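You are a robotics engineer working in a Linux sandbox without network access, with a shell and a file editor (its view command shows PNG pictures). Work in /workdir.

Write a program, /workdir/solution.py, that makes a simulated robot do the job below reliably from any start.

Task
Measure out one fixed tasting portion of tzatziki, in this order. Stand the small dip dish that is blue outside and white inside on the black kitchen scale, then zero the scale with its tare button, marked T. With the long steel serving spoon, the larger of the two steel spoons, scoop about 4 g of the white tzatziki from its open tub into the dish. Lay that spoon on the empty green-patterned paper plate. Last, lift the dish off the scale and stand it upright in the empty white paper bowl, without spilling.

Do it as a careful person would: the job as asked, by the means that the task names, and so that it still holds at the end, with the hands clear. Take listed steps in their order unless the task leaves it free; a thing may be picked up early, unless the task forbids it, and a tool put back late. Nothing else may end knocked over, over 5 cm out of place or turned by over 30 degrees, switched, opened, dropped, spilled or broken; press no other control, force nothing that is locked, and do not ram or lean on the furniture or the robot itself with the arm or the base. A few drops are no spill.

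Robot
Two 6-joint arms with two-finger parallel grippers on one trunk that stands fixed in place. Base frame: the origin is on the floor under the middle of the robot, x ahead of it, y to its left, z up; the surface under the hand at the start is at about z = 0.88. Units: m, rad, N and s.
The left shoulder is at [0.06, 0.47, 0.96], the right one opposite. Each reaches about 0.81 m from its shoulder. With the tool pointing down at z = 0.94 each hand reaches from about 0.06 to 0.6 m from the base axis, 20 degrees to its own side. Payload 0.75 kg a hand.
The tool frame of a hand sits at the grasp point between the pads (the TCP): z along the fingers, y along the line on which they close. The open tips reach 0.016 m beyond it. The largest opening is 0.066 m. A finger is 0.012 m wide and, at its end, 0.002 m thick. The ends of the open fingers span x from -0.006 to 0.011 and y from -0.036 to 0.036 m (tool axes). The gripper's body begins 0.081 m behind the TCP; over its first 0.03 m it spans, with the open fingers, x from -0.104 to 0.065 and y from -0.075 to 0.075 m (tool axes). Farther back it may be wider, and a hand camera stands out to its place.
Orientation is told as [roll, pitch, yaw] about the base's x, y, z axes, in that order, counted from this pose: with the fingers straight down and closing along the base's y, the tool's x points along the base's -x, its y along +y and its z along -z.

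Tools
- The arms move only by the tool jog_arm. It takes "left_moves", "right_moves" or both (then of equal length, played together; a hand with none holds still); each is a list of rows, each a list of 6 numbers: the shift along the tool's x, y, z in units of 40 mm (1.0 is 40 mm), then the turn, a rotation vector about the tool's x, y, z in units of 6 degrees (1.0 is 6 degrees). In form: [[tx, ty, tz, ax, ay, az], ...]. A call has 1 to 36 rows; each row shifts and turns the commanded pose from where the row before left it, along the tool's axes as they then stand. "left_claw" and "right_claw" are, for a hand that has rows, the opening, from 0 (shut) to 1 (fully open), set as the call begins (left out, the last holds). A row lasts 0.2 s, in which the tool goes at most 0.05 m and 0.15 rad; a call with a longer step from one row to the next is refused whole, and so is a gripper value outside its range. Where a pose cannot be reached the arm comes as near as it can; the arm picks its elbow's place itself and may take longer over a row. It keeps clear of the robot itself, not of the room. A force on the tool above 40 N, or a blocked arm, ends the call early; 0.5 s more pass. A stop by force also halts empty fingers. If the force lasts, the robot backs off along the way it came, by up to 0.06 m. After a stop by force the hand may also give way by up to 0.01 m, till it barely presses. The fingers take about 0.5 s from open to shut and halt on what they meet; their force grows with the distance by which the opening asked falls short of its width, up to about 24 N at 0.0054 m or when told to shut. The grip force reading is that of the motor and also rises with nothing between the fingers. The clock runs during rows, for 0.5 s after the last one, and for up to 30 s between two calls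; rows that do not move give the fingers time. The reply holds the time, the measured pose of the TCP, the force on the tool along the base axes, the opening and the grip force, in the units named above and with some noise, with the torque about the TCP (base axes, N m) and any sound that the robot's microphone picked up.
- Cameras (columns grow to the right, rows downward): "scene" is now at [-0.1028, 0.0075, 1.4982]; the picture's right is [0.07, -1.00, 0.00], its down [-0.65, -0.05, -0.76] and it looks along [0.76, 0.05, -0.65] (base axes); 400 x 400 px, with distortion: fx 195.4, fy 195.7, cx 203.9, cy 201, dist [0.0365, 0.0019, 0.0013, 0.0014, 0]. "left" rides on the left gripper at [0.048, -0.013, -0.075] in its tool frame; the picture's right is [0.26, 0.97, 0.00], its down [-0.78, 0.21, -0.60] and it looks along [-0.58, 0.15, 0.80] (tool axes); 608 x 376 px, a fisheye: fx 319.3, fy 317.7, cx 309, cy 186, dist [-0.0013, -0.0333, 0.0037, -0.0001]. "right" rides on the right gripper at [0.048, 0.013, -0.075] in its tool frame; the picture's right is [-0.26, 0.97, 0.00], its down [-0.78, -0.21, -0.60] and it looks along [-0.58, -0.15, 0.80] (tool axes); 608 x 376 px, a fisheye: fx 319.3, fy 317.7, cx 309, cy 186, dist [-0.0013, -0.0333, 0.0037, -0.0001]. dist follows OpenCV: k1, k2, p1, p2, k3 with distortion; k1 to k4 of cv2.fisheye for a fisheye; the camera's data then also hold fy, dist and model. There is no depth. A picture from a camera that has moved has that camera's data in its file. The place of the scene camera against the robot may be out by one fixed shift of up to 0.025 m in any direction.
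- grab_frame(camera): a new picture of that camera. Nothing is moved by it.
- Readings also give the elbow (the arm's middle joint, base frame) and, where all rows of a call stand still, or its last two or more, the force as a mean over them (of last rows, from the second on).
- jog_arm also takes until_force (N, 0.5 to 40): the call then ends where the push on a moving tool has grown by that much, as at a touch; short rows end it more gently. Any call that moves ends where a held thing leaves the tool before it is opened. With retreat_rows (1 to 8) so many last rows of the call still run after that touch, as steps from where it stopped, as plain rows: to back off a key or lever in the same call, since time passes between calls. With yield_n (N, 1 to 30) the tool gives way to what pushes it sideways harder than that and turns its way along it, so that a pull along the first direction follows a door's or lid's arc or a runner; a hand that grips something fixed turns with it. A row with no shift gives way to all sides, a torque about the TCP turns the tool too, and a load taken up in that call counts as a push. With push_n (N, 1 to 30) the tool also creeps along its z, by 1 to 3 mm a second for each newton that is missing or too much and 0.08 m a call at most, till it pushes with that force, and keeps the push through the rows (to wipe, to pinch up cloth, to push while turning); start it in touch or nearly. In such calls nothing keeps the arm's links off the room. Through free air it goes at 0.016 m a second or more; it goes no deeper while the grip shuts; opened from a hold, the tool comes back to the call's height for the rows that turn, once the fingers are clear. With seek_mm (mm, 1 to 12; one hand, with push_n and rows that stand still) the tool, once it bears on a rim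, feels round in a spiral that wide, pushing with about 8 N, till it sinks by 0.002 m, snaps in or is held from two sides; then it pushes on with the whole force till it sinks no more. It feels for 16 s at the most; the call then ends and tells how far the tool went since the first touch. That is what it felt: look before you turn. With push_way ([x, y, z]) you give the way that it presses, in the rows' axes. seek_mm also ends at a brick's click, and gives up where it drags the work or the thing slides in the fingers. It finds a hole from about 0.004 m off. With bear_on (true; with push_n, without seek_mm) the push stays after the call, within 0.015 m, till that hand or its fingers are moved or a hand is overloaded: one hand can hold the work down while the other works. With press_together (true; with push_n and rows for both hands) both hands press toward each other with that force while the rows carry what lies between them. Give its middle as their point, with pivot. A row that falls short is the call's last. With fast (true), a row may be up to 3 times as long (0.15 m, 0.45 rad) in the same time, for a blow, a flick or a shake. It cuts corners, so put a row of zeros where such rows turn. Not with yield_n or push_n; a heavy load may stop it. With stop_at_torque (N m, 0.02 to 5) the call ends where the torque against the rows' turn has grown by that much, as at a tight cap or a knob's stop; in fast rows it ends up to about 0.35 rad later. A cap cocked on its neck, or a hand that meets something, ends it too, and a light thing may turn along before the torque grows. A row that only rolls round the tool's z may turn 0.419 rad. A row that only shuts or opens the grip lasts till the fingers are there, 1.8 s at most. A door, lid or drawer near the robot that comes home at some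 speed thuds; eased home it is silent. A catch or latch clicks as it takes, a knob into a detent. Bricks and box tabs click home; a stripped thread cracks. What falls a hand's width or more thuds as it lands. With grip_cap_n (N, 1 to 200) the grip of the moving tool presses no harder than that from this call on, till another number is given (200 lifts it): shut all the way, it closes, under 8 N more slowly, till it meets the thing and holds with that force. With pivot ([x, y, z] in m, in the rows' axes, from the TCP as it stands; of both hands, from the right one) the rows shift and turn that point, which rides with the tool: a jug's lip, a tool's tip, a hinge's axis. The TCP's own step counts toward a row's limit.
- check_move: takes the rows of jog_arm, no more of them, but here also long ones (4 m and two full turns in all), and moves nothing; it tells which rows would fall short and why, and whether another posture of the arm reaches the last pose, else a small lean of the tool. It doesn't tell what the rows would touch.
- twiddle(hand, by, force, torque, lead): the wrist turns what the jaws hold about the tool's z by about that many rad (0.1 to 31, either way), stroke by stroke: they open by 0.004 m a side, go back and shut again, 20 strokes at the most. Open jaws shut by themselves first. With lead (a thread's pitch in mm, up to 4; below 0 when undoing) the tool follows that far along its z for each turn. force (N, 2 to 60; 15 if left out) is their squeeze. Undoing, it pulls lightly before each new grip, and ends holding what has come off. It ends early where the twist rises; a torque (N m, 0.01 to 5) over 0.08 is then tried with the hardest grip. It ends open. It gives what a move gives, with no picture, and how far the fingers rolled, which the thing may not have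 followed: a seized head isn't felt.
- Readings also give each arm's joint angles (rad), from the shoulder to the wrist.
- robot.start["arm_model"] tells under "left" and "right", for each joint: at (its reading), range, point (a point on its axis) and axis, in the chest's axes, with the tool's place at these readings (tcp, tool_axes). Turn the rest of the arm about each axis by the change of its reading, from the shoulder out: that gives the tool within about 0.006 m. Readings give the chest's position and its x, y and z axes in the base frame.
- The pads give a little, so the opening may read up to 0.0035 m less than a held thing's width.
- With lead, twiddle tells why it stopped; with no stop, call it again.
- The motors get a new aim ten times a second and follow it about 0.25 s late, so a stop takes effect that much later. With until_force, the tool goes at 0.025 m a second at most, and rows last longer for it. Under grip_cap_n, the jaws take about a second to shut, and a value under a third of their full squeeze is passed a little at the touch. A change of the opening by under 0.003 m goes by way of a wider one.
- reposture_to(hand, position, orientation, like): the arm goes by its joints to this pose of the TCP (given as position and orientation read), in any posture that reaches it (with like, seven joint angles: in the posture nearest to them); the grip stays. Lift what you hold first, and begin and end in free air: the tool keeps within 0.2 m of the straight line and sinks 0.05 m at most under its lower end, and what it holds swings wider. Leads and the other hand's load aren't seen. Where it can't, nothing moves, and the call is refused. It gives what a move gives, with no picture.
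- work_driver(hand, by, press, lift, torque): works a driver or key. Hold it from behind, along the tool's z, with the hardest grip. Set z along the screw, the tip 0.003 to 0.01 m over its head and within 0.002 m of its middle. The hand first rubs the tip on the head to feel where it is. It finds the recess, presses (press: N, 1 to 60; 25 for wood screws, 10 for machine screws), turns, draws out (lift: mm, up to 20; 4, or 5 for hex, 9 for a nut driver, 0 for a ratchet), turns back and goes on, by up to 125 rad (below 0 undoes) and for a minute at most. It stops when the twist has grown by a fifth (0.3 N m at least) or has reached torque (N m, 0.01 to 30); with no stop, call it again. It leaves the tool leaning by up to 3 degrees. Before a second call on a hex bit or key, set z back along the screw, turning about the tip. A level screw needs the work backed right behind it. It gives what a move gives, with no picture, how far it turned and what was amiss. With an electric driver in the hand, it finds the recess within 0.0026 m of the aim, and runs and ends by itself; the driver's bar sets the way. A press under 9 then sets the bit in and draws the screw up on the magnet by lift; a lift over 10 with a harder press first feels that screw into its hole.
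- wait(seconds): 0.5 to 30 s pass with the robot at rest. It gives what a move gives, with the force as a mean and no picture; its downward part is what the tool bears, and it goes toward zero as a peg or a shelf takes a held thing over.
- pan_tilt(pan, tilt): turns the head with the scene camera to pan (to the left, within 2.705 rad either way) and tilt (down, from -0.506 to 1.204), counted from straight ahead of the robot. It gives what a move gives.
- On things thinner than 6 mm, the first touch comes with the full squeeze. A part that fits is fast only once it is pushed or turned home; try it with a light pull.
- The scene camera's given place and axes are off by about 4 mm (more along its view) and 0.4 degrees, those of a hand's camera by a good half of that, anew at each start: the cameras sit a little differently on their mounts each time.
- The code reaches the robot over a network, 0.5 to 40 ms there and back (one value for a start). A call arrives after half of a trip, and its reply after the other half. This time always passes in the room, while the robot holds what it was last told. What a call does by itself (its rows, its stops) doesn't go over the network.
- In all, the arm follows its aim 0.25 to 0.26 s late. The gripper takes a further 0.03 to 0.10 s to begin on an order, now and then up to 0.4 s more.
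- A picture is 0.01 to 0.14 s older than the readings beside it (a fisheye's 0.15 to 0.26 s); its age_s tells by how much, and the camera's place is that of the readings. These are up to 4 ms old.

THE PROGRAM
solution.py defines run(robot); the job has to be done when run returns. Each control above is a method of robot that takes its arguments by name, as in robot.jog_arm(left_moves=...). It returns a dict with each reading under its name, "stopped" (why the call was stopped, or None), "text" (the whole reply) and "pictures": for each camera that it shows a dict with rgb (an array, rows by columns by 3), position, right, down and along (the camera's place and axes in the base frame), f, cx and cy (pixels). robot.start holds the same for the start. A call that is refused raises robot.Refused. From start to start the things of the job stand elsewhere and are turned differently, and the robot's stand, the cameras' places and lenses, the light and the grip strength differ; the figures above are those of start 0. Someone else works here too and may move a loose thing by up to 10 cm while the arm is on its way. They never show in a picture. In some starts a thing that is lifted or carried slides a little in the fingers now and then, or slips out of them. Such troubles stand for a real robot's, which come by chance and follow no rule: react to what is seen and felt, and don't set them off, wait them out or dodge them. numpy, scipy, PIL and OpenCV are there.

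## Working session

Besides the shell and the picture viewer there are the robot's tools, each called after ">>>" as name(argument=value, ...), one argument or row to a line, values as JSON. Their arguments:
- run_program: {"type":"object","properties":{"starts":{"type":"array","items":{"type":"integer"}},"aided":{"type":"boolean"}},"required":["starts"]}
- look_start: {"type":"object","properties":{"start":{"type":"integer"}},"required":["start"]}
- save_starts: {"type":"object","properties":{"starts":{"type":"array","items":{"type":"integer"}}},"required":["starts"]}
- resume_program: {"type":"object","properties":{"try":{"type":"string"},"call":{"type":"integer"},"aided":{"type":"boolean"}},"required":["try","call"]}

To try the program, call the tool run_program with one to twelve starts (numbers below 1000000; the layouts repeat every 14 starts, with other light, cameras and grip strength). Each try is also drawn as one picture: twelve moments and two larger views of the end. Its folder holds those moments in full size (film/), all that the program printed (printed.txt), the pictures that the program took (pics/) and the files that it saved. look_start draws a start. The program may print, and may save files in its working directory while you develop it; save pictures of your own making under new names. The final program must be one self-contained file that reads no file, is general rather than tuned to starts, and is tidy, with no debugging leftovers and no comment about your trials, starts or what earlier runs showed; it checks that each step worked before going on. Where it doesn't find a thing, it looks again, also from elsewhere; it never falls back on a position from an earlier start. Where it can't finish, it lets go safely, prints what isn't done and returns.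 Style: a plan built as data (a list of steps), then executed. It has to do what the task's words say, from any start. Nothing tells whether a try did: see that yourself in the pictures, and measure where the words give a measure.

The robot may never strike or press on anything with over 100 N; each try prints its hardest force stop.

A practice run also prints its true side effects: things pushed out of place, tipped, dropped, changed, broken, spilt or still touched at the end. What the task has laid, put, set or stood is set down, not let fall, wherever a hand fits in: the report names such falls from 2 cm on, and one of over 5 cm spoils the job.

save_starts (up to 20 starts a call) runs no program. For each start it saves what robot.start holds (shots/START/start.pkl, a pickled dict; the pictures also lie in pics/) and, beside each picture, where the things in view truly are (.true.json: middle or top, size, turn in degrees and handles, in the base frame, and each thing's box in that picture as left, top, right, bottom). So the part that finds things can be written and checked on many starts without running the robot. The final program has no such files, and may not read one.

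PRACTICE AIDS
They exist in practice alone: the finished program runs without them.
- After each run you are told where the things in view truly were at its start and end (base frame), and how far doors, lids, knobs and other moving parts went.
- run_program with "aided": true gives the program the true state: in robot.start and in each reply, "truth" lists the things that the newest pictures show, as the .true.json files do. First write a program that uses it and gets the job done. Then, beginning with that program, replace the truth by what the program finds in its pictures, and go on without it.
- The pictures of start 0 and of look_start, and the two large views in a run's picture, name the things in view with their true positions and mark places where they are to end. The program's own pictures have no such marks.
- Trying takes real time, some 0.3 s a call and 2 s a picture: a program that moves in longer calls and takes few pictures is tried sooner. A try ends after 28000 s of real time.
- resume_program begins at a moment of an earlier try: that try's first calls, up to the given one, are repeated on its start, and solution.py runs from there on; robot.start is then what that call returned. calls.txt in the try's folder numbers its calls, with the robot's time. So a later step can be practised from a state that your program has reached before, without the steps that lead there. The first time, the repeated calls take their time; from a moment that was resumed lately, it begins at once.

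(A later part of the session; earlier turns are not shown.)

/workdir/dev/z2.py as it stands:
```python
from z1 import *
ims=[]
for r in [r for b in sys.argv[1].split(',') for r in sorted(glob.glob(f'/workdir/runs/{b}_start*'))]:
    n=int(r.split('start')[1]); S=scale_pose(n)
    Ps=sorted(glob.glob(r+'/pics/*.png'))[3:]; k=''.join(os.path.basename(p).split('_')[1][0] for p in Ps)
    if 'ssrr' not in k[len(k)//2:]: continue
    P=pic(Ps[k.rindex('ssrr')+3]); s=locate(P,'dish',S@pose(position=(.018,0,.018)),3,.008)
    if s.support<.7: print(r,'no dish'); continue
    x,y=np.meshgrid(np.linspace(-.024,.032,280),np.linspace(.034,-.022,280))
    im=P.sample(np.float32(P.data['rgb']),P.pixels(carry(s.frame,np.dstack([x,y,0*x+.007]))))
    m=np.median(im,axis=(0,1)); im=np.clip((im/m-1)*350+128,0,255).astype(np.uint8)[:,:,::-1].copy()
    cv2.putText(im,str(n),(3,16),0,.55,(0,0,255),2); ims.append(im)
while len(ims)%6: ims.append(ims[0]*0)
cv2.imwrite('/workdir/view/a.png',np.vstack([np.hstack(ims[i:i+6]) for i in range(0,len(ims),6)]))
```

>>> run_program(
  starts=[224,225,226,227,228,229,230,231,232,233,234,235],
)

```text
start 224: the program ran to its end; ended at 284 s after 242 calls; force stops 0; side effects: none; picture: runs/074_start224/film.png
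truly, at the start (base frame, m): dip dish middle [0.316, -0.06, 0.895], turned 111.0 degrees; kitchen scale pan top [0.548, -0.15, 0.898], turned -90.0 degrees; kitchen scale tare button middle [0.444, -0.205, 0.899], slid to -0.0 (shut 0.0, open 0.002); serving spoon middle [0.365, 0.133, 0.89], turned 0.0 degrees; tzatziki tub middle [0.544, 0.027, 0.914], turned -4.0 degrees; paper plate middle [0.368, 0.309, 0.891], turned 1.0 degrees; paper bowl middle [0.36, -0.29, 0.901], turned -90.0 degrees; kitchen scale middle [0.53, -0.15, 0.889], turned -90.0 degrees
truly, at the end (base frame, m): dip dish middle [0.363, -0.286, 0.897], turned 115.0 degrees; kitchen scale pan top [0.548, -0.15, 0.898], turned -90.0 degrees; serving spoon middle [0.339, 0.294, 0.903], turned 31.0 degrees; tzatziki tub middle [0.544, 0.027, 0.914], turned -4.0 degrees; paper plate middle [0.376, 0.314, 0.891], turned 0.0 degrees; paper bowl middle [0.36, -0.289, 0.901], turned -88.0 degrees; kitchen scale middle [0.53, -0.15, 0.889], turned -90.0 degrees
truly, parts that move: kitchen scale tare button slides from 0 (shut) to 2 (open) mm: -0 at the start, -0 to 2 on the way, -0 at the end

start 225: the program ran to its end; ended at 307 s after 239 calls; force stops 0; side effects: none; picture: runs/074_start225/film.png
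truly, at the start (base frame, m): dip dish middle [0.302, -0.028, 0.895], turned 179.0 degrees; kitchen scale pan top [0.498, -0.15, 0.898], turned -90.0 degrees; kitchen scale tare button middle [0.394, -0.205, 0.899], slid to -0.0 (shut 0.0, open 0.002); serving spoon middle [0.315, 0.133, 0.89], turned 0.0 degrees; tzatziki tub middle [0.496, 0.02, 0.914], turned 97.0 degrees; paper plate middle [0.371, 0.425, 0.891], turned -17.0 degrees; paper bowl middle [0.31, -0.29, 0.901], turned -90.0 degrees; kitchen scale middle [0.48, -0.15, 0.889], turned -90.0 degrees
truly, at the end (base frame, m): dip dish middle [0.31, -0.292, 0.897], turned 177.0 degrees; kitchen scale pan top [0.498, -0.15, 0.898], turned -90.0 degrees; kitchen scale tare button middle [0.394, -0.205, 0.899], slid to -0.0 (shut 0.0, open 0.002); serving spoon middle [0.337, 0.395, 0.902], turned 40.0 degrees; tzatziki tub middle [0.496, 0.02, 0.914], turned 97.0 degrees; paper plate middle [0.377, 0.43, 0.891], turned -17.0 degrees; paper bowl middle [0.303, -0.293, 0.901], turned -91.0 degrees; kitchen scale middle [0.48, -0.15, 0.889], turned -90.0 degrees
truly, parts that move: kitchen scale tare button slides from 0 (shut) to 2 (open) mm: -0 at the start, -0 to 2 on the way, -0 at the end
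Trying to scoop 4 g of tzatziki into the dish: the spoon isn't in the fingers.

start 226: the program ran to its end; ended at 334 s after 293 calls; force stops 0; side effects: none; picture: runs/074_start226/film.png
truly, at the start (base frame, m): dip dish middle [0.287, -0.058, 0.895], turned 33.0 degrees; kitchen scale pan top [0.498, -0.2, 0.898], turned -90.0 degrees; kitchen scale tare button middle [0.394, -0.255, 0.899], slid to -0.0 (shut 0.0, open 0.002); serving spoon middle [0.315, 0.083, 0.89], turned 0.0 degrees; tzatziki tub middle [0.536, 0.029, 0.914], turned 83.0 degrees; paper plate middle [0.383, 0.314, 0.891], turned -82.0 degrees; paper bowl middle [0.31, -0.34, 0.901], turned -90.0 degrees; kitchen scale middle [0.48, -0.2, 0.889], turned -90.0 degrees
truly, at the end (base frame, m): dip dish middle [0.302, -0.336, 0.897], turned 29.0 degrees; kitchen scale pan top [0.498, -0.2, 0.898], turned -90.0 degrees; serving spoon middle [0.35, 0.298, 0.903], turned 29.0 degrees; tzatziki tub middle [0.536, 0.029, 0.914], turned 83.0 degrees; paper plate middle [0.387, 0.317, 0.891], turned -82.0 degrees; paper bowl middle [0.305, -0.337, 0.901], turned -84.0 degrees; kitchen scale middle [0.48, -0.2, 0.889], turned -90.0 degrees
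truly, parts that move: kitchen scale tare button slides from 0 (shut) to 2 (open) mm: -0 at the start, -0 to 2 on the way, -0 at the end

start 227: the program ran to its end; ended at 253 s after 208 calls; force stops 0; side effects: none; picture: runs/074_start227/film.png
truly, at the start (base frame, m): dip dish middle [0.268, 0.035, 0.895], turned -114.0 degrees; kitchen scale pan top [0.498, -0.1, 0.898], turned -90.0 degrees; kitchen scale tare button middle [0.394, -0.155, 0.899], slid to -0.0 (shut 0.0, open 0.002); serving spoon middle [0.315, 0.183, 0.89], turned 0.0 degrees; tzatziki tub middle [0.51, 0.067, 0.914], turned -167.0 degrees; paper plate middle [0.396, 0.373, 0.891], turned -178.0 degrees; paper bowl middle [0.31, -0.24, 0.901], turned -90.0 degrees; kitchen scale middle [0.48, -0.1, 0.889], turned -90.0 degrees; tzatziki tub lid middle [0.7, 0.15, 0.885], turned -90.0 degrees
truly, at the end (base frame, m): dip dish middle [0.306, -0.238, 0.897], turned -126.0 degrees; kitchen scale pan top [0.498, -0.1, 0.898], turned -90.0 degrees; kitchen scale tare button middle [0.394, -0.155, 0.899], slid to -0.0 (shut 0.0, open 0.002); serving spoon middle [0.366, 0.356, 0.903], turned 31.0 degrees; tzatziki tub middle [0.51, 0.067, 0.914], turned -167.0 degrees; paper plate middle [0.404, 0.378, 0.891], turned -178.0 degrees; paper bowl middle [0.304, -0.24, 0.901], turned -89.0 degrees; kitchen scale middle [0.48, -0.1, 0.889], turned -90.0 degrees
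truly, parts that move: kitchen scale tare button slides from 0 (shut) to 2 (open) mm: -0 at the start, -0 to 2 on the way, -0 at the end

start 228: the program ran to its end; ended at 260 s after 214 calls; force stops 0; side effects: none; picture: runs/074_start228/film.png
truly, at the start (base frame, m): dip dish middle [0.265, -0.018, 0.895], turned -133.0 degrees; kitchen scale pan top [0.498, -0.15, 0.898], turned -90.0 degrees; kitchen scale tare button middle [0.394, -0.205, 0.899], slid to -0.0 (shut 0.0, open 0.002); serving spoon middle [0.315, 0.133, 0.89], turned 0.0 degrees; tzatziki tub middle [0.535, 0.073, 0.914], turned 0.0 degrees; paper plate middle [0.36, 0.418, 0.891], turned -116.0 degrees; paper bowl middle [0.31, -0.29, 0.901], turned -90.0 degrees; kitchen scale middle [0.48, -0.15, 0.889], turned -90.0 degrees; tzatziki tub lid middle [0.7, 0.1, 0.885], turned -90.0 degrees
truly, at the end (base frame, m): dip dish middle [0.308, -0.286, 0.897], turned -134.0 degrees; kitchen scale pan top [0.498, -0.15, 0.898], turned -90.0 degrees; kitchen scale tare button middle [0.394, -0.205, 0.899], slid to -0.0 (shut 0.0, open 0.002); serving spoon middle [0.336, 0.396, 0.903], turned 38.0 degrees; tzatziki tub middle [0.535, 0.073, 0.914], turned 0.0 degrees; paper plate middle [0.367, 0.423, 0.891], turned -115.0 degrees; paper bowl middle [0.305, -0.29, 0.901], turned -89.0 degrees; kitchen scale middle [0.48, -0.15, 0.889], turned -90.0 degrees
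truly, parts that move: kitchen scale tare button slides from 0 (shut) to 2 (open) mm: -0 at the start, -0 to 2 on the way, -0 at the end

start 229: the program ran to its end; ended at 314 s after 265 calls; force stops 0; side effects: none; picture: runs/074_start229/film.png
truly, at the start (base frame, m): dip dish middle [0.288, -0.125, 0.895], turned 168.0 degrees; kitchen scale pan top [0.498, -0.15, 0.898], turned -90.0 degrees; kitchen scale tare button middle [0.394, -0.205, 0.899], slid to -0.0 (shut 0.0, open 0.002); serving spoon middle [0.315, 0.133, 0.89], turned 0.0 degrees; tzatziki tub middle [0.552, 0.069, 0.914], turned -179.0 degrees; paper plate middle [0.366, 0.341, 0.891], turned -87.0 degrees; paper bowl middle [0.31, -0.29, 0.901], turned -90.0 degrees; kitchen scale middle [0.48, -0.15, 0.889], turned -90.0 degrees; tzatziki tub lid middle [0.7, 0.1, 0.885], turned -90.0 degrees
truly, at the end (base frame, m): dip dish middle [0.307, -0.283, 0.897], turned 166.0 degrees; kitchen scale pan top [0.498, -0.15, 0.898], turned -90.0 degrees; kitchen scale tare button middle [0.394, -0.205, 0.899], slid to -0.0 (shut 0.0, open 0.002); serving spoon middle [0.337, 0.324, 0.903], turned 31.0 degrees; tzatziki tub middle [0.552, 0.069, 0.914], turned -179.0 degrees; paper plate middle [0.374, 0.346, 0.891], turned -87.0 degrees; paper bowl middle [0.303, -0.286, 0.901], turned -87.0 degrees; kitchen scale middle [0.48, -0.15, 0.889], turned -90.0 degrees
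truly, parts that move: kitchen scale tare button slides from 0 (shut) to 2 (open) mm: -0 at the start, -0 to 2 on the way, -0 at the end

start 230: the program ran to its end; ended at 447 s after 390 calls; force stops 0; side effects: none; picture: runs/074_start230/film.png
truly, at the start (base frame, m): dip dish middle [0.284, -0.179, 0.895], turned 81.0 degrees; kitchen scale pan top [0.498, -0.2, 0.898], turned -90.0 degrees; kitchen scale tare button middle [0.394, -0.255, 0.899], slid to -0.0 (shut 0.0, open 0.002); serving spoon middle [0.315, 0.083, 0.89], turned 0.0 degrees; tzatziki tub middle [0.559, -0.001, 0.914], turned 76.0 degrees; paper plate middle [0.352, 0.306, 0.891], turned -4.0 degrees; paper bowl middle [0.31, -0.34, 0.901], turned -90.0 degrees; kitchen scale middle [0.48, -0.2, 0.889], turned -90.0 degrees
truly, at the end (base frame, m): dip dish middle [0.31, -0.333, 0.897], turned 78.0 degrees; kitchen scale pan top [0.498, -0.2, 0.898], turned -90.0 degrees; serving spoon middle [0.288, 0.275, 0.902], turned 31.0 degrees; tzatziki tub middle [0.559, -0.001, 0.914], turned 76.0 degrees; paper plate middle [0.357, 0.308, 0.891], turned -5.0 degrees; paper bowl middle [0.307, -0.334, 0.901], turned -89.0 degrees; kitchen scale middle [0.48, -0.2, 0.889], turned -90.0 degrees
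truly, parts that move: kitchen scale tare button slides from 0 (shut) to 2 (open) mm: -0 at the start, -0 to 2 on the way, -0 at the end

start 231: the program ran to its end; ended at 234 s after 195 calls; force stops 0; side effects: none; picture: runs/074_start231/film.png
truly, at the start (base frame, m): dip dish middle [0.28, -0.113, 0.895], turned -45.0 degrees; kitchen scale pan top [0.498, -0.2, 0.898], turned -90.0 degrees; kitchen scale tare button middle [0.394, -0.255, 0.899], slid to -0.0 (shut 0.0, open 0.002); serving spoon middle [0.315, 0.083, 0.89], turned 0.0 degrees; tzatziki tub middle [0.525, 0.02, 0.914], turned 0.0 degrees; paper plate middle [0.352, 0.29, 0.891], turned 162.0 degrees; paper bowl middle [0.31, -0.34, 0.901], turned -90.0 degrees; kitchen scale middle [0.48, -0.2, 0.889], turned -90.0 degrees; tzatziki tub lid middle [0.7, 0.05, 0.885], turned -90.0 degrees
truly, at the end (base frame, m): dip dish middle [0.313, -0.336, 0.897], turned -56.0 degrees; kitchen scale pan top [0.498, -0.2, 0.898], turned -90.0 degrees; kitchen scale tare button middle [0.394, -0.255, 0.899], slid to -0.0 (shut 0.0, open 0.002); serving spoon middle [0.322, 0.27, 0.903], turned 28.0 degrees; tzatziki tub middle [0.525, 0.02, 0.914], turned 0.0 degrees; paper plate middle [0.358, 0.292, 0.891], turned 161.0 degrees; paper bowl middle [0.308, -0.338, 0.901], turned -90.0 degrees; kitchen scale middle [0.48, -0.2, 0.889], turned -90.0 degrees
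truly, parts that move: kitchen scale tare button slides from 0 (shut) to 2 (open) mm: -0 at the start, -0 to 2 on the way, -0 at the end

start 232: the program ran to its end; ended at 332 s after 286 calls; force stops 0; side effects: none; picture: runs/074_start232/film.png
truly, at the start (base frame, m): dip dish middle [0.264, -0.086, 0.895], turned 157.0 degrees; kitchen scale pan top [0.498, -0.2, 0.898], turned -90.0 degrees; kitchen scale tare button middle [0.394, -0.255, 0.899], slid to -0.0 (shut 0.0, open 0.002); serving spoon middle [0.315, 0.083, 0.89], turned 0.0 degrees; tzatziki tub middle [0.48, 0.0, 0.914], turned -90.0 degrees; paper plate middle [0.352, 0.34, 0.891], turned 63.0 degrees; paper bowl middle [0.31, -0.34, 0.901], turned -90.0 degrees; kitchen scale middle [0.48, -0.2, 0.889], turned -90.0 degrees
truly, at the end (base frame, m): dip dish middle [0.31, -0.333, 0.897], turned 150.0 degrees; kitchen scale pan top [0.498, -0.2, 0.898], turned -90.0 degrees; kitchen scale tare button middle [0.394, -0.255, 0.899], slid to -0.0 (shut 0.0, open 0.002); serving spoon middle [0.317, 0.322, 0.903], turned 30.0 degrees; tzatziki tub middle [0.48, 0.0, 0.914], turned -90.0 degrees; paper plate middle [0.36, 0.345, 0.891], turned 64.0 degrees; paper bowl middle [0.305, -0.334, 0.901], turned -87.0 degrees; kitchen scale middle [0.48, -0.2, 0.889], turned -90.0 degrees
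truly, parts that move: kitchen scale tare button slides from 0 (shut) to 2 (open) mm: -0 at the start, -0 to 2 on the way, -0 at the end

start 233: the program ran to its end; ended at 248 s after 212 calls; force stops 0; side effects: none; picture: runs/074_start233/film.png
truly, at the start (base frame, m): dip dish middle [0.324, -0.083, 0.895], turned 135.0 degrees; kitchen scale pan top [0.548, -0.15, 0.898], turned -90.0 degrees; kitchen scale tare button middle [0.444, -0.205, 0.899], slid to -0.0 (shut 0.0, open 0.002); serving spoon middle [0.365, 0.133, 0.89], turned 0.0 degrees; tzatziki tub middle [0.592, 0.086, 0.914], turned -34.0 degrees; paper plate middle [0.389, 0.366, 0.891], turned -97.0 degrees; paper bowl middle [0.36, -0.29, 0.901], turned -90.0 degrees; kitchen scale middle [0.53, -0.15, 0.889], turned -90.0 degrees
truly, at the end (base frame, m): dip dish middle [0.358, -0.289, 0.897], turned 136.0 degrees; kitchen scale pan top [0.548, -0.15, 0.898], turned -90.0 degrees; serving spoon middle [0.363, 0.351, 0.903], turned 31.0 degrees; tzatziki tub middle [0.592, 0.086, 0.914], turned -34.0 degrees; paper plate middle [0.394, 0.37, 0.891], turned -97.0 degrees; paper bowl middle [0.351, -0.291, 0.901], turned -89.0 degrees; kitchen scale middle [0.53, -0.15, 0.889], turned -90.0 degrees
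truly, parts that move: kitchen scale tare button slides from 0 (shut) to 2 (open) mm: -0 at the start, -0 to 2 on the way, -0 at the end

start 234: the program ran to its end; ended at 283 s after 245 calls; force stops 0; side effects: none; picture: runs/074_start234/film.png
truly, at the start (base frame, m): dip dish middle [0.438, -0.074, 0.895], turned 104.0 degrees; kitchen scale pan top [0.648, -0.2, 0.898], turned -90.0 degrees; kitchen scale tare button middle [0.544, -0.255, 0.899], slid to -0.0 (shut 0.0, open 0.002); serving spoon middle [0.465, 0.083, 0.89], turned 0.0 degrees; tzatziki tub middle [0.63, 0.0, 0.914], turned -90.0 degrees; paper plate middle [0.501, 0.346, 0.891], turned -44.0 degrees; paper bowl middle [0.46, -0.34, 0.901], turned -90.0 degrees; kitchen scale middle [0.63, -0.2, 0.889], turned -90.0 degrees
truly, at the end (base frame, m): dip dish middle [0.461, -0.335, 0.897], turned 104.0 degrees; kitchen scale pan top [0.648, -0.2, 0.898], turned -90.0 degrees; serving spoon middle [0.455, 0.321, 0.902], turned 28.0 degrees; tzatziki tub middle [0.63, 0.0, 0.914], turned -90.0 degrees; paper plate middle [0.505, 0.346, 0.891], turned -46.0 degrees; paper bowl middle [0.454, -0.338, 0.901], turned -88.0 degrees
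truly, parts that move: kitchen scale tare button slides from 0 (shut) to 2 (open) mm: -0 at the start, -0 to 2 on the way, -0 at the end

start 235: the program ran to its end; ended at 331 s after 295 calls; force stops 0; side effects: none; picture: runs/074_start235/film.png
truly, at the start (base frame, m): dip dish middle [0.283, -0.212, 0.895], turned 88.0 degrees; kitchen scale pan top [0.498, -0.25, 0.898], turned -90.0 degrees; kitchen scale tare button middle [0.394, -0.305, 0.899], slid to -0.0 (shut 0.0, open 0.002); serving spoon middle [0.315, 0.033, 0.89], turned 0.0 degrees; tzatziki tub middle [0.559, -0.077, 0.914], turned 178.0 degrees; paper plate middle [0.37, 0.277, 0.891], turned 18.0 degrees; paper bowl middle [0.31, -0.39, 0.901], turned -90.0 degrees; kitchen scale middle [0.48, -0.25, 0.889], turned -90.0 degrees; tzatziki tub lid middle [0.7, 0.0, 0.885], turned -90.0 degrees
truly, at the end (base frame, m): dip dish middle [0.305, -0.388, 0.897], turned 74.0 degrees; kitchen scale pan top [0.498, -0.25, 0.898], turned -90.0 degrees; serving spoon middle [0.336, 0.26, 0.903], turned 29.0 degrees; tzatziki tub middle [0.559, -0.077, 0.914], turned 178.0 degrees; paper plate middle [0.374, 0.279, 0.891], turned 17.0 degrees; paper bowl middle [0.303, -0.387, 0.901], turned -89.0 degrees; kitchen scale middle [0.48, -0.25, 0.889], turned -90.0 degrees
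truly, parts that move: kitchen scale tare button slides from 0 (shut) to 2 (open) mm: -0 at the start, -0 to 2 on the way, -0 at the end
```

```bash
cd /workdir/dev; md5sum ../solution.py; python3 z1.py 074; python3 z2.py 074; python3 chk.py 074 224 227 c1; python3 chk.py 074 228 231 c2; python3 chk.py 074 232 235 c3; for d in ../runs/074_start*; do echo "$d: $(cat $d/printed.txt)"; done; ls -la ../view | tail -20; cat chk.py
```

```text
ff8e2e37823de32c1e79088e1f8484b0  ../solution.py
074_start224 0 0 0 0 0 0 0 0 0 0 0 0 0 0 0 0 0 0 2 3 3 3 3 3
074_start225 0 0 0 0 0 0 0 0 0 0 0 2 2 2 3 4 4 4 4
074_start226 0 0 0 0 0 0 0 0 0 0 0 0 0 0 0 0 0 0 0 0 0 0 0 0 2 3 4 4 4 4 4 4 4
074_start227 0 0 0 0 0 0 0 0 0 0 2 2 4 4 4 4 4
074_start228 86 0 0 0 0 0 0 0 0 0 3 3 3 3 4 4 4 4 4
074_start229 0 0 0 0 0 0 0 0 0 0 0 0 0 0 0 0 0 0 3 4 4 4 4 4 4 4
074_start230 0 0 0 0 0 0 0 0 0 0 0 0 0 0 0 0 0 0 0 0 0 0 0 0 0 0 0 0 3 3 0 3 3 3 3 3 3 4 3 3 3 3 3 5 5 5 5 5
074_start231 0 0 0 0 0 0 0 0 0 0 0 0 0 3 4 4 4 4 4
074_start232 0 0 0 0 0 0 0 0 0 0 0 0 0 0 0 0 0 0 0 0 0 2 2 2 3 4 4 4 4 4 4
074_start233 0 0 0 0 0 0 0 2 2 0 4 3 3 3 3 3
074_start234 0 0 0 0 0 0 0 0 0 0 0 0 0 0 0 0 3 3 3 4 4 4 4 4 4
074_start235 0 0 0 0 0 0 0 0 0 0 0 0 0 0 0 0 0 0 0 0 0 0 0 0 2 3 4 4 4 4 4 4 4
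../runs/074_start224: 
../runs/074_start225: Trying to scoop 4 g of tzatziki into the dish: the spoon isn't in the fingers.
../runs/074_start226: 
../runs/074_start227: 
../runs/074_start228: 
../runs/074_start229: 
../runs/074_start230: 
../runs/074_start231: 
../runs/074_start232: 
../runs/074_start233: 
../runs/074_start234: 
../runs/074_start235: 
total 27688
drwxr-xr-x 2 agent agent    4096 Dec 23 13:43 .
drwxr-xr-x 9 agent agent    4096 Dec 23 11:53 ..
-rw-r--r-- 1 agent agent 1024167 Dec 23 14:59 a.png
-rw-r--r-- 1 agent agent 2948719 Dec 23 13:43 b.png
-rw-r--r-- 1 agent agent 2888303 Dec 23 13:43 c.png
-rw-r--r-- 1 agent agent 1057277 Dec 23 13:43 d.png
-rw-r--r-- 1 agent agent 1830282 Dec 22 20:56 h0.png
-rw-r--r-- 1 agent agent 1969172 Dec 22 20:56 h12.png
-rw-r--r-- 1 agent agent 1913849 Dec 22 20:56 h3.png
-rw-r--r-- 1 agent agent 1930339 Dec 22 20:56 h6.png
-rw-r--r-- 1 agent agent 1819488 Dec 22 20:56 h9.png
-rw-r--r-- 1 agent agent 2698298 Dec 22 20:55 sc0.png
-rw-r--r-- 1 agent agent 2673221 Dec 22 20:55 sc12.png
-rw-r--r-- 1 agent agent 2615789 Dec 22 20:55 sc4.png
-rw-r--r-- 1 agent agent 2946126 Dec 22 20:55 sc8.png
import sys,glob,os,cv2,numpy as np
runs=sorted(glob.glob(f'/workdir/runs/{sys.argv[1]}_start*'))[int(sys.argv[2]):int(sys.argv[3])]
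rows=[]
for r in runs:
    P=sorted(glob.glob(r+'/pics/*.png'))[3:]; k=''.join(os.path.basename(p).split('_')[1][0] for p in P)
    tare=k.index('rssl',5) if 'rssl' in k[5:] else 0
    last=k.rindex('ssr'); ims=[]
    for i in (tare,last+3,k.rindex('r')):
        im=cv2.resize(cv2.imread(P[i]),(456,282),interpolation=cv2.INTER_AREA)
        if i==tare: im=im[::-1,::-1].copy()
        cv2.putText(im,r.split('start')[1]+' '+os.path.basename(P[i])[:3],(4,18),0,.6,(0,255,255),2); ims.append(im)
    im=cv2.imread(P[-1])[90:310,20:380]; ims.append(cv2.resize(im,(461,282),interpolation=cv2.INTER_CUBIC)); rows.append(np.hstack(ims))
cv2.imwrite('/workdir/view/'+sys.argv[4]+'.png',np.vstack(rows))Traceback (most recent call last):
  File "/workdir/dev/chk.py", line 13, in <module>
    cv2.imwrite('/workdir/view/'+sys.argv[4]+'.png',np.vstack(rows))
                                                    ~~~~~~~~~^^^^^^
    return _nx.concatenate(arrs, 0, dtype=dtype, casting=casting)
           ~~~~~~~~~~~~~~~^^^^^^^^^^^^^^^^^^^^^^^^^^^^^^^^^^^^^^^
ValueError: need at least one array to concatenate
Traceback (most recent call last):
  File "/workdir/dev/chk.py", line 13, in <module>
    cv2.imwrite('/workdir/view/'+sys.argv[4]+'.png',np.vstack(rows))
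                                                    ~~~~~~~~~^^^^^^
ValueError: need at least one array to concatenate
Traceback (most recent call last):
  File "/workdir/dev/chk.py", line 13, in <module>
    cv2.imwrite('/workdir/view/'+sys.argv[4]+'.png',np.vstack(rows))
                                                    ~~~~~~~~~^^^^^^
ValueError: need at least one array to concatenate
```

```bash
cd /workdir/dev; python3 chk.py 074 0 4 b; python3 chk.py 074 4 8 c; python3 chk.py 074 8 12 d; ls -la ../view/[a-d].png; ls ../runs/074_start225/film; cut -c1-170 ../runs/074_start225/calls.txt | sed -n 1,240p | grep -v grab_frame | sed -n 30,110p
```

```text
-rw-r--r-- 1 agent agent 1024167 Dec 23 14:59 ../view/a.png
-rw-r--r-- 1 agent agent 2861867 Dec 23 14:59 ../view/b.png
-rw-r--r-- 1 agent agent 2898712 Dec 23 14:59 ../view/c.png
-rw-r--r-- 1 agent agent 2907715 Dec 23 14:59 ../view/d.png
00_0s.png
01_10s.png
02_42s.png
03_55s.png
04_74s.png
05_99s.png
06_133s.png
07_161s.png
08_203s.png
09_248s.png
10_288s.png
11_307s.png
46 60.2 s jog_arm
47 61.9 s jog_arm
48 64.1 s jog_arm
52 67.3 s jog_arm
53 68.3 s jog_arm
55 73.6 s jog_arm
57 75.2 s jog_arm
59 76.9 s jog_arm
60 78.6 s jog_arm
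62 80.7 s jog_arm
63 82.3 s jog_arm
64 83.8 s wait
65 85.8 s jog_arm
66 87.5 s jog_arm
67 89.5 s jog_arm
68 94.8 s jog_arm
69 95.8 s jog_arm
70 99.0 s jog_arm
73 101.9 s jog_arm
74 105.1 s jog_arm
76 106.6 s jog_arm
78 107.7 s jog_arm
80 109.4 s jog_arm
81 110.5 s jog_arm
82 112.1 s jog_arm
83 113.7 s jog_arm
84 116.2 s jog_arm
85 117.2 s jog_arm
86 118.3 s jog_arm
87 119.5 s jog_arm
88 121.4 s jog_arm
89 124.0 s jog_arm
90 125.1 s jog_arm
91 128.1 s jog_arm
92 130.5 s jog_arm
93 133.4 s jog_arm
94 134.4 s jog_arm
96 139.8 s jog_arm
98 141.3 s jog_arm
100 143.1 s jog_arm
101 144.9 s jog_arm
103 147.1 s jog_arm
104 148.8 s jog_arm
105 150.8 s jog_arm
111 154.1 s jog_arm
114 156.6 s jog_arm
115 158.7 s jog_arm
119 160.8 s jog_arm
120 161.7 s jog_arm
121 162.6 s jog_arm
122 164.2 s jog_arm
123 165.3 s jog_arm
127 167.7 s jog_arm
128 169.3 s wait
129 170.4 s jog_arm
130 174.6 s jog_arm
131 175.9 s jog_arm
133 177.2 s jog_arm
134 179.6 s jog_arm
138 181.8 s jog_arm
139 184.4 s jog_arm
142 187.4 s jog_arm
145 190.4 s jog_arm
148 193.4 s jog_arm
151 196.5 s jog_arm
154 199.6 s jog_arm
157 202.7 s jog_arm
160 205.7 s jog_arm
166 209.2 s jog_arm
168 210.7 s jog_arm
170 212.2 s jog_arm
171 213.4 s jog_arm
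172 215.7 s jog_arm
176 217.7 s jog_arm
177 218.7 s jog_arm
178 220.2 s wait
184 221.9 s jog_arm
185 225.3 s jog_arm
186 230.9 s wait
187 234.3 s jog_arm
190 235.8 s jog_arm
```

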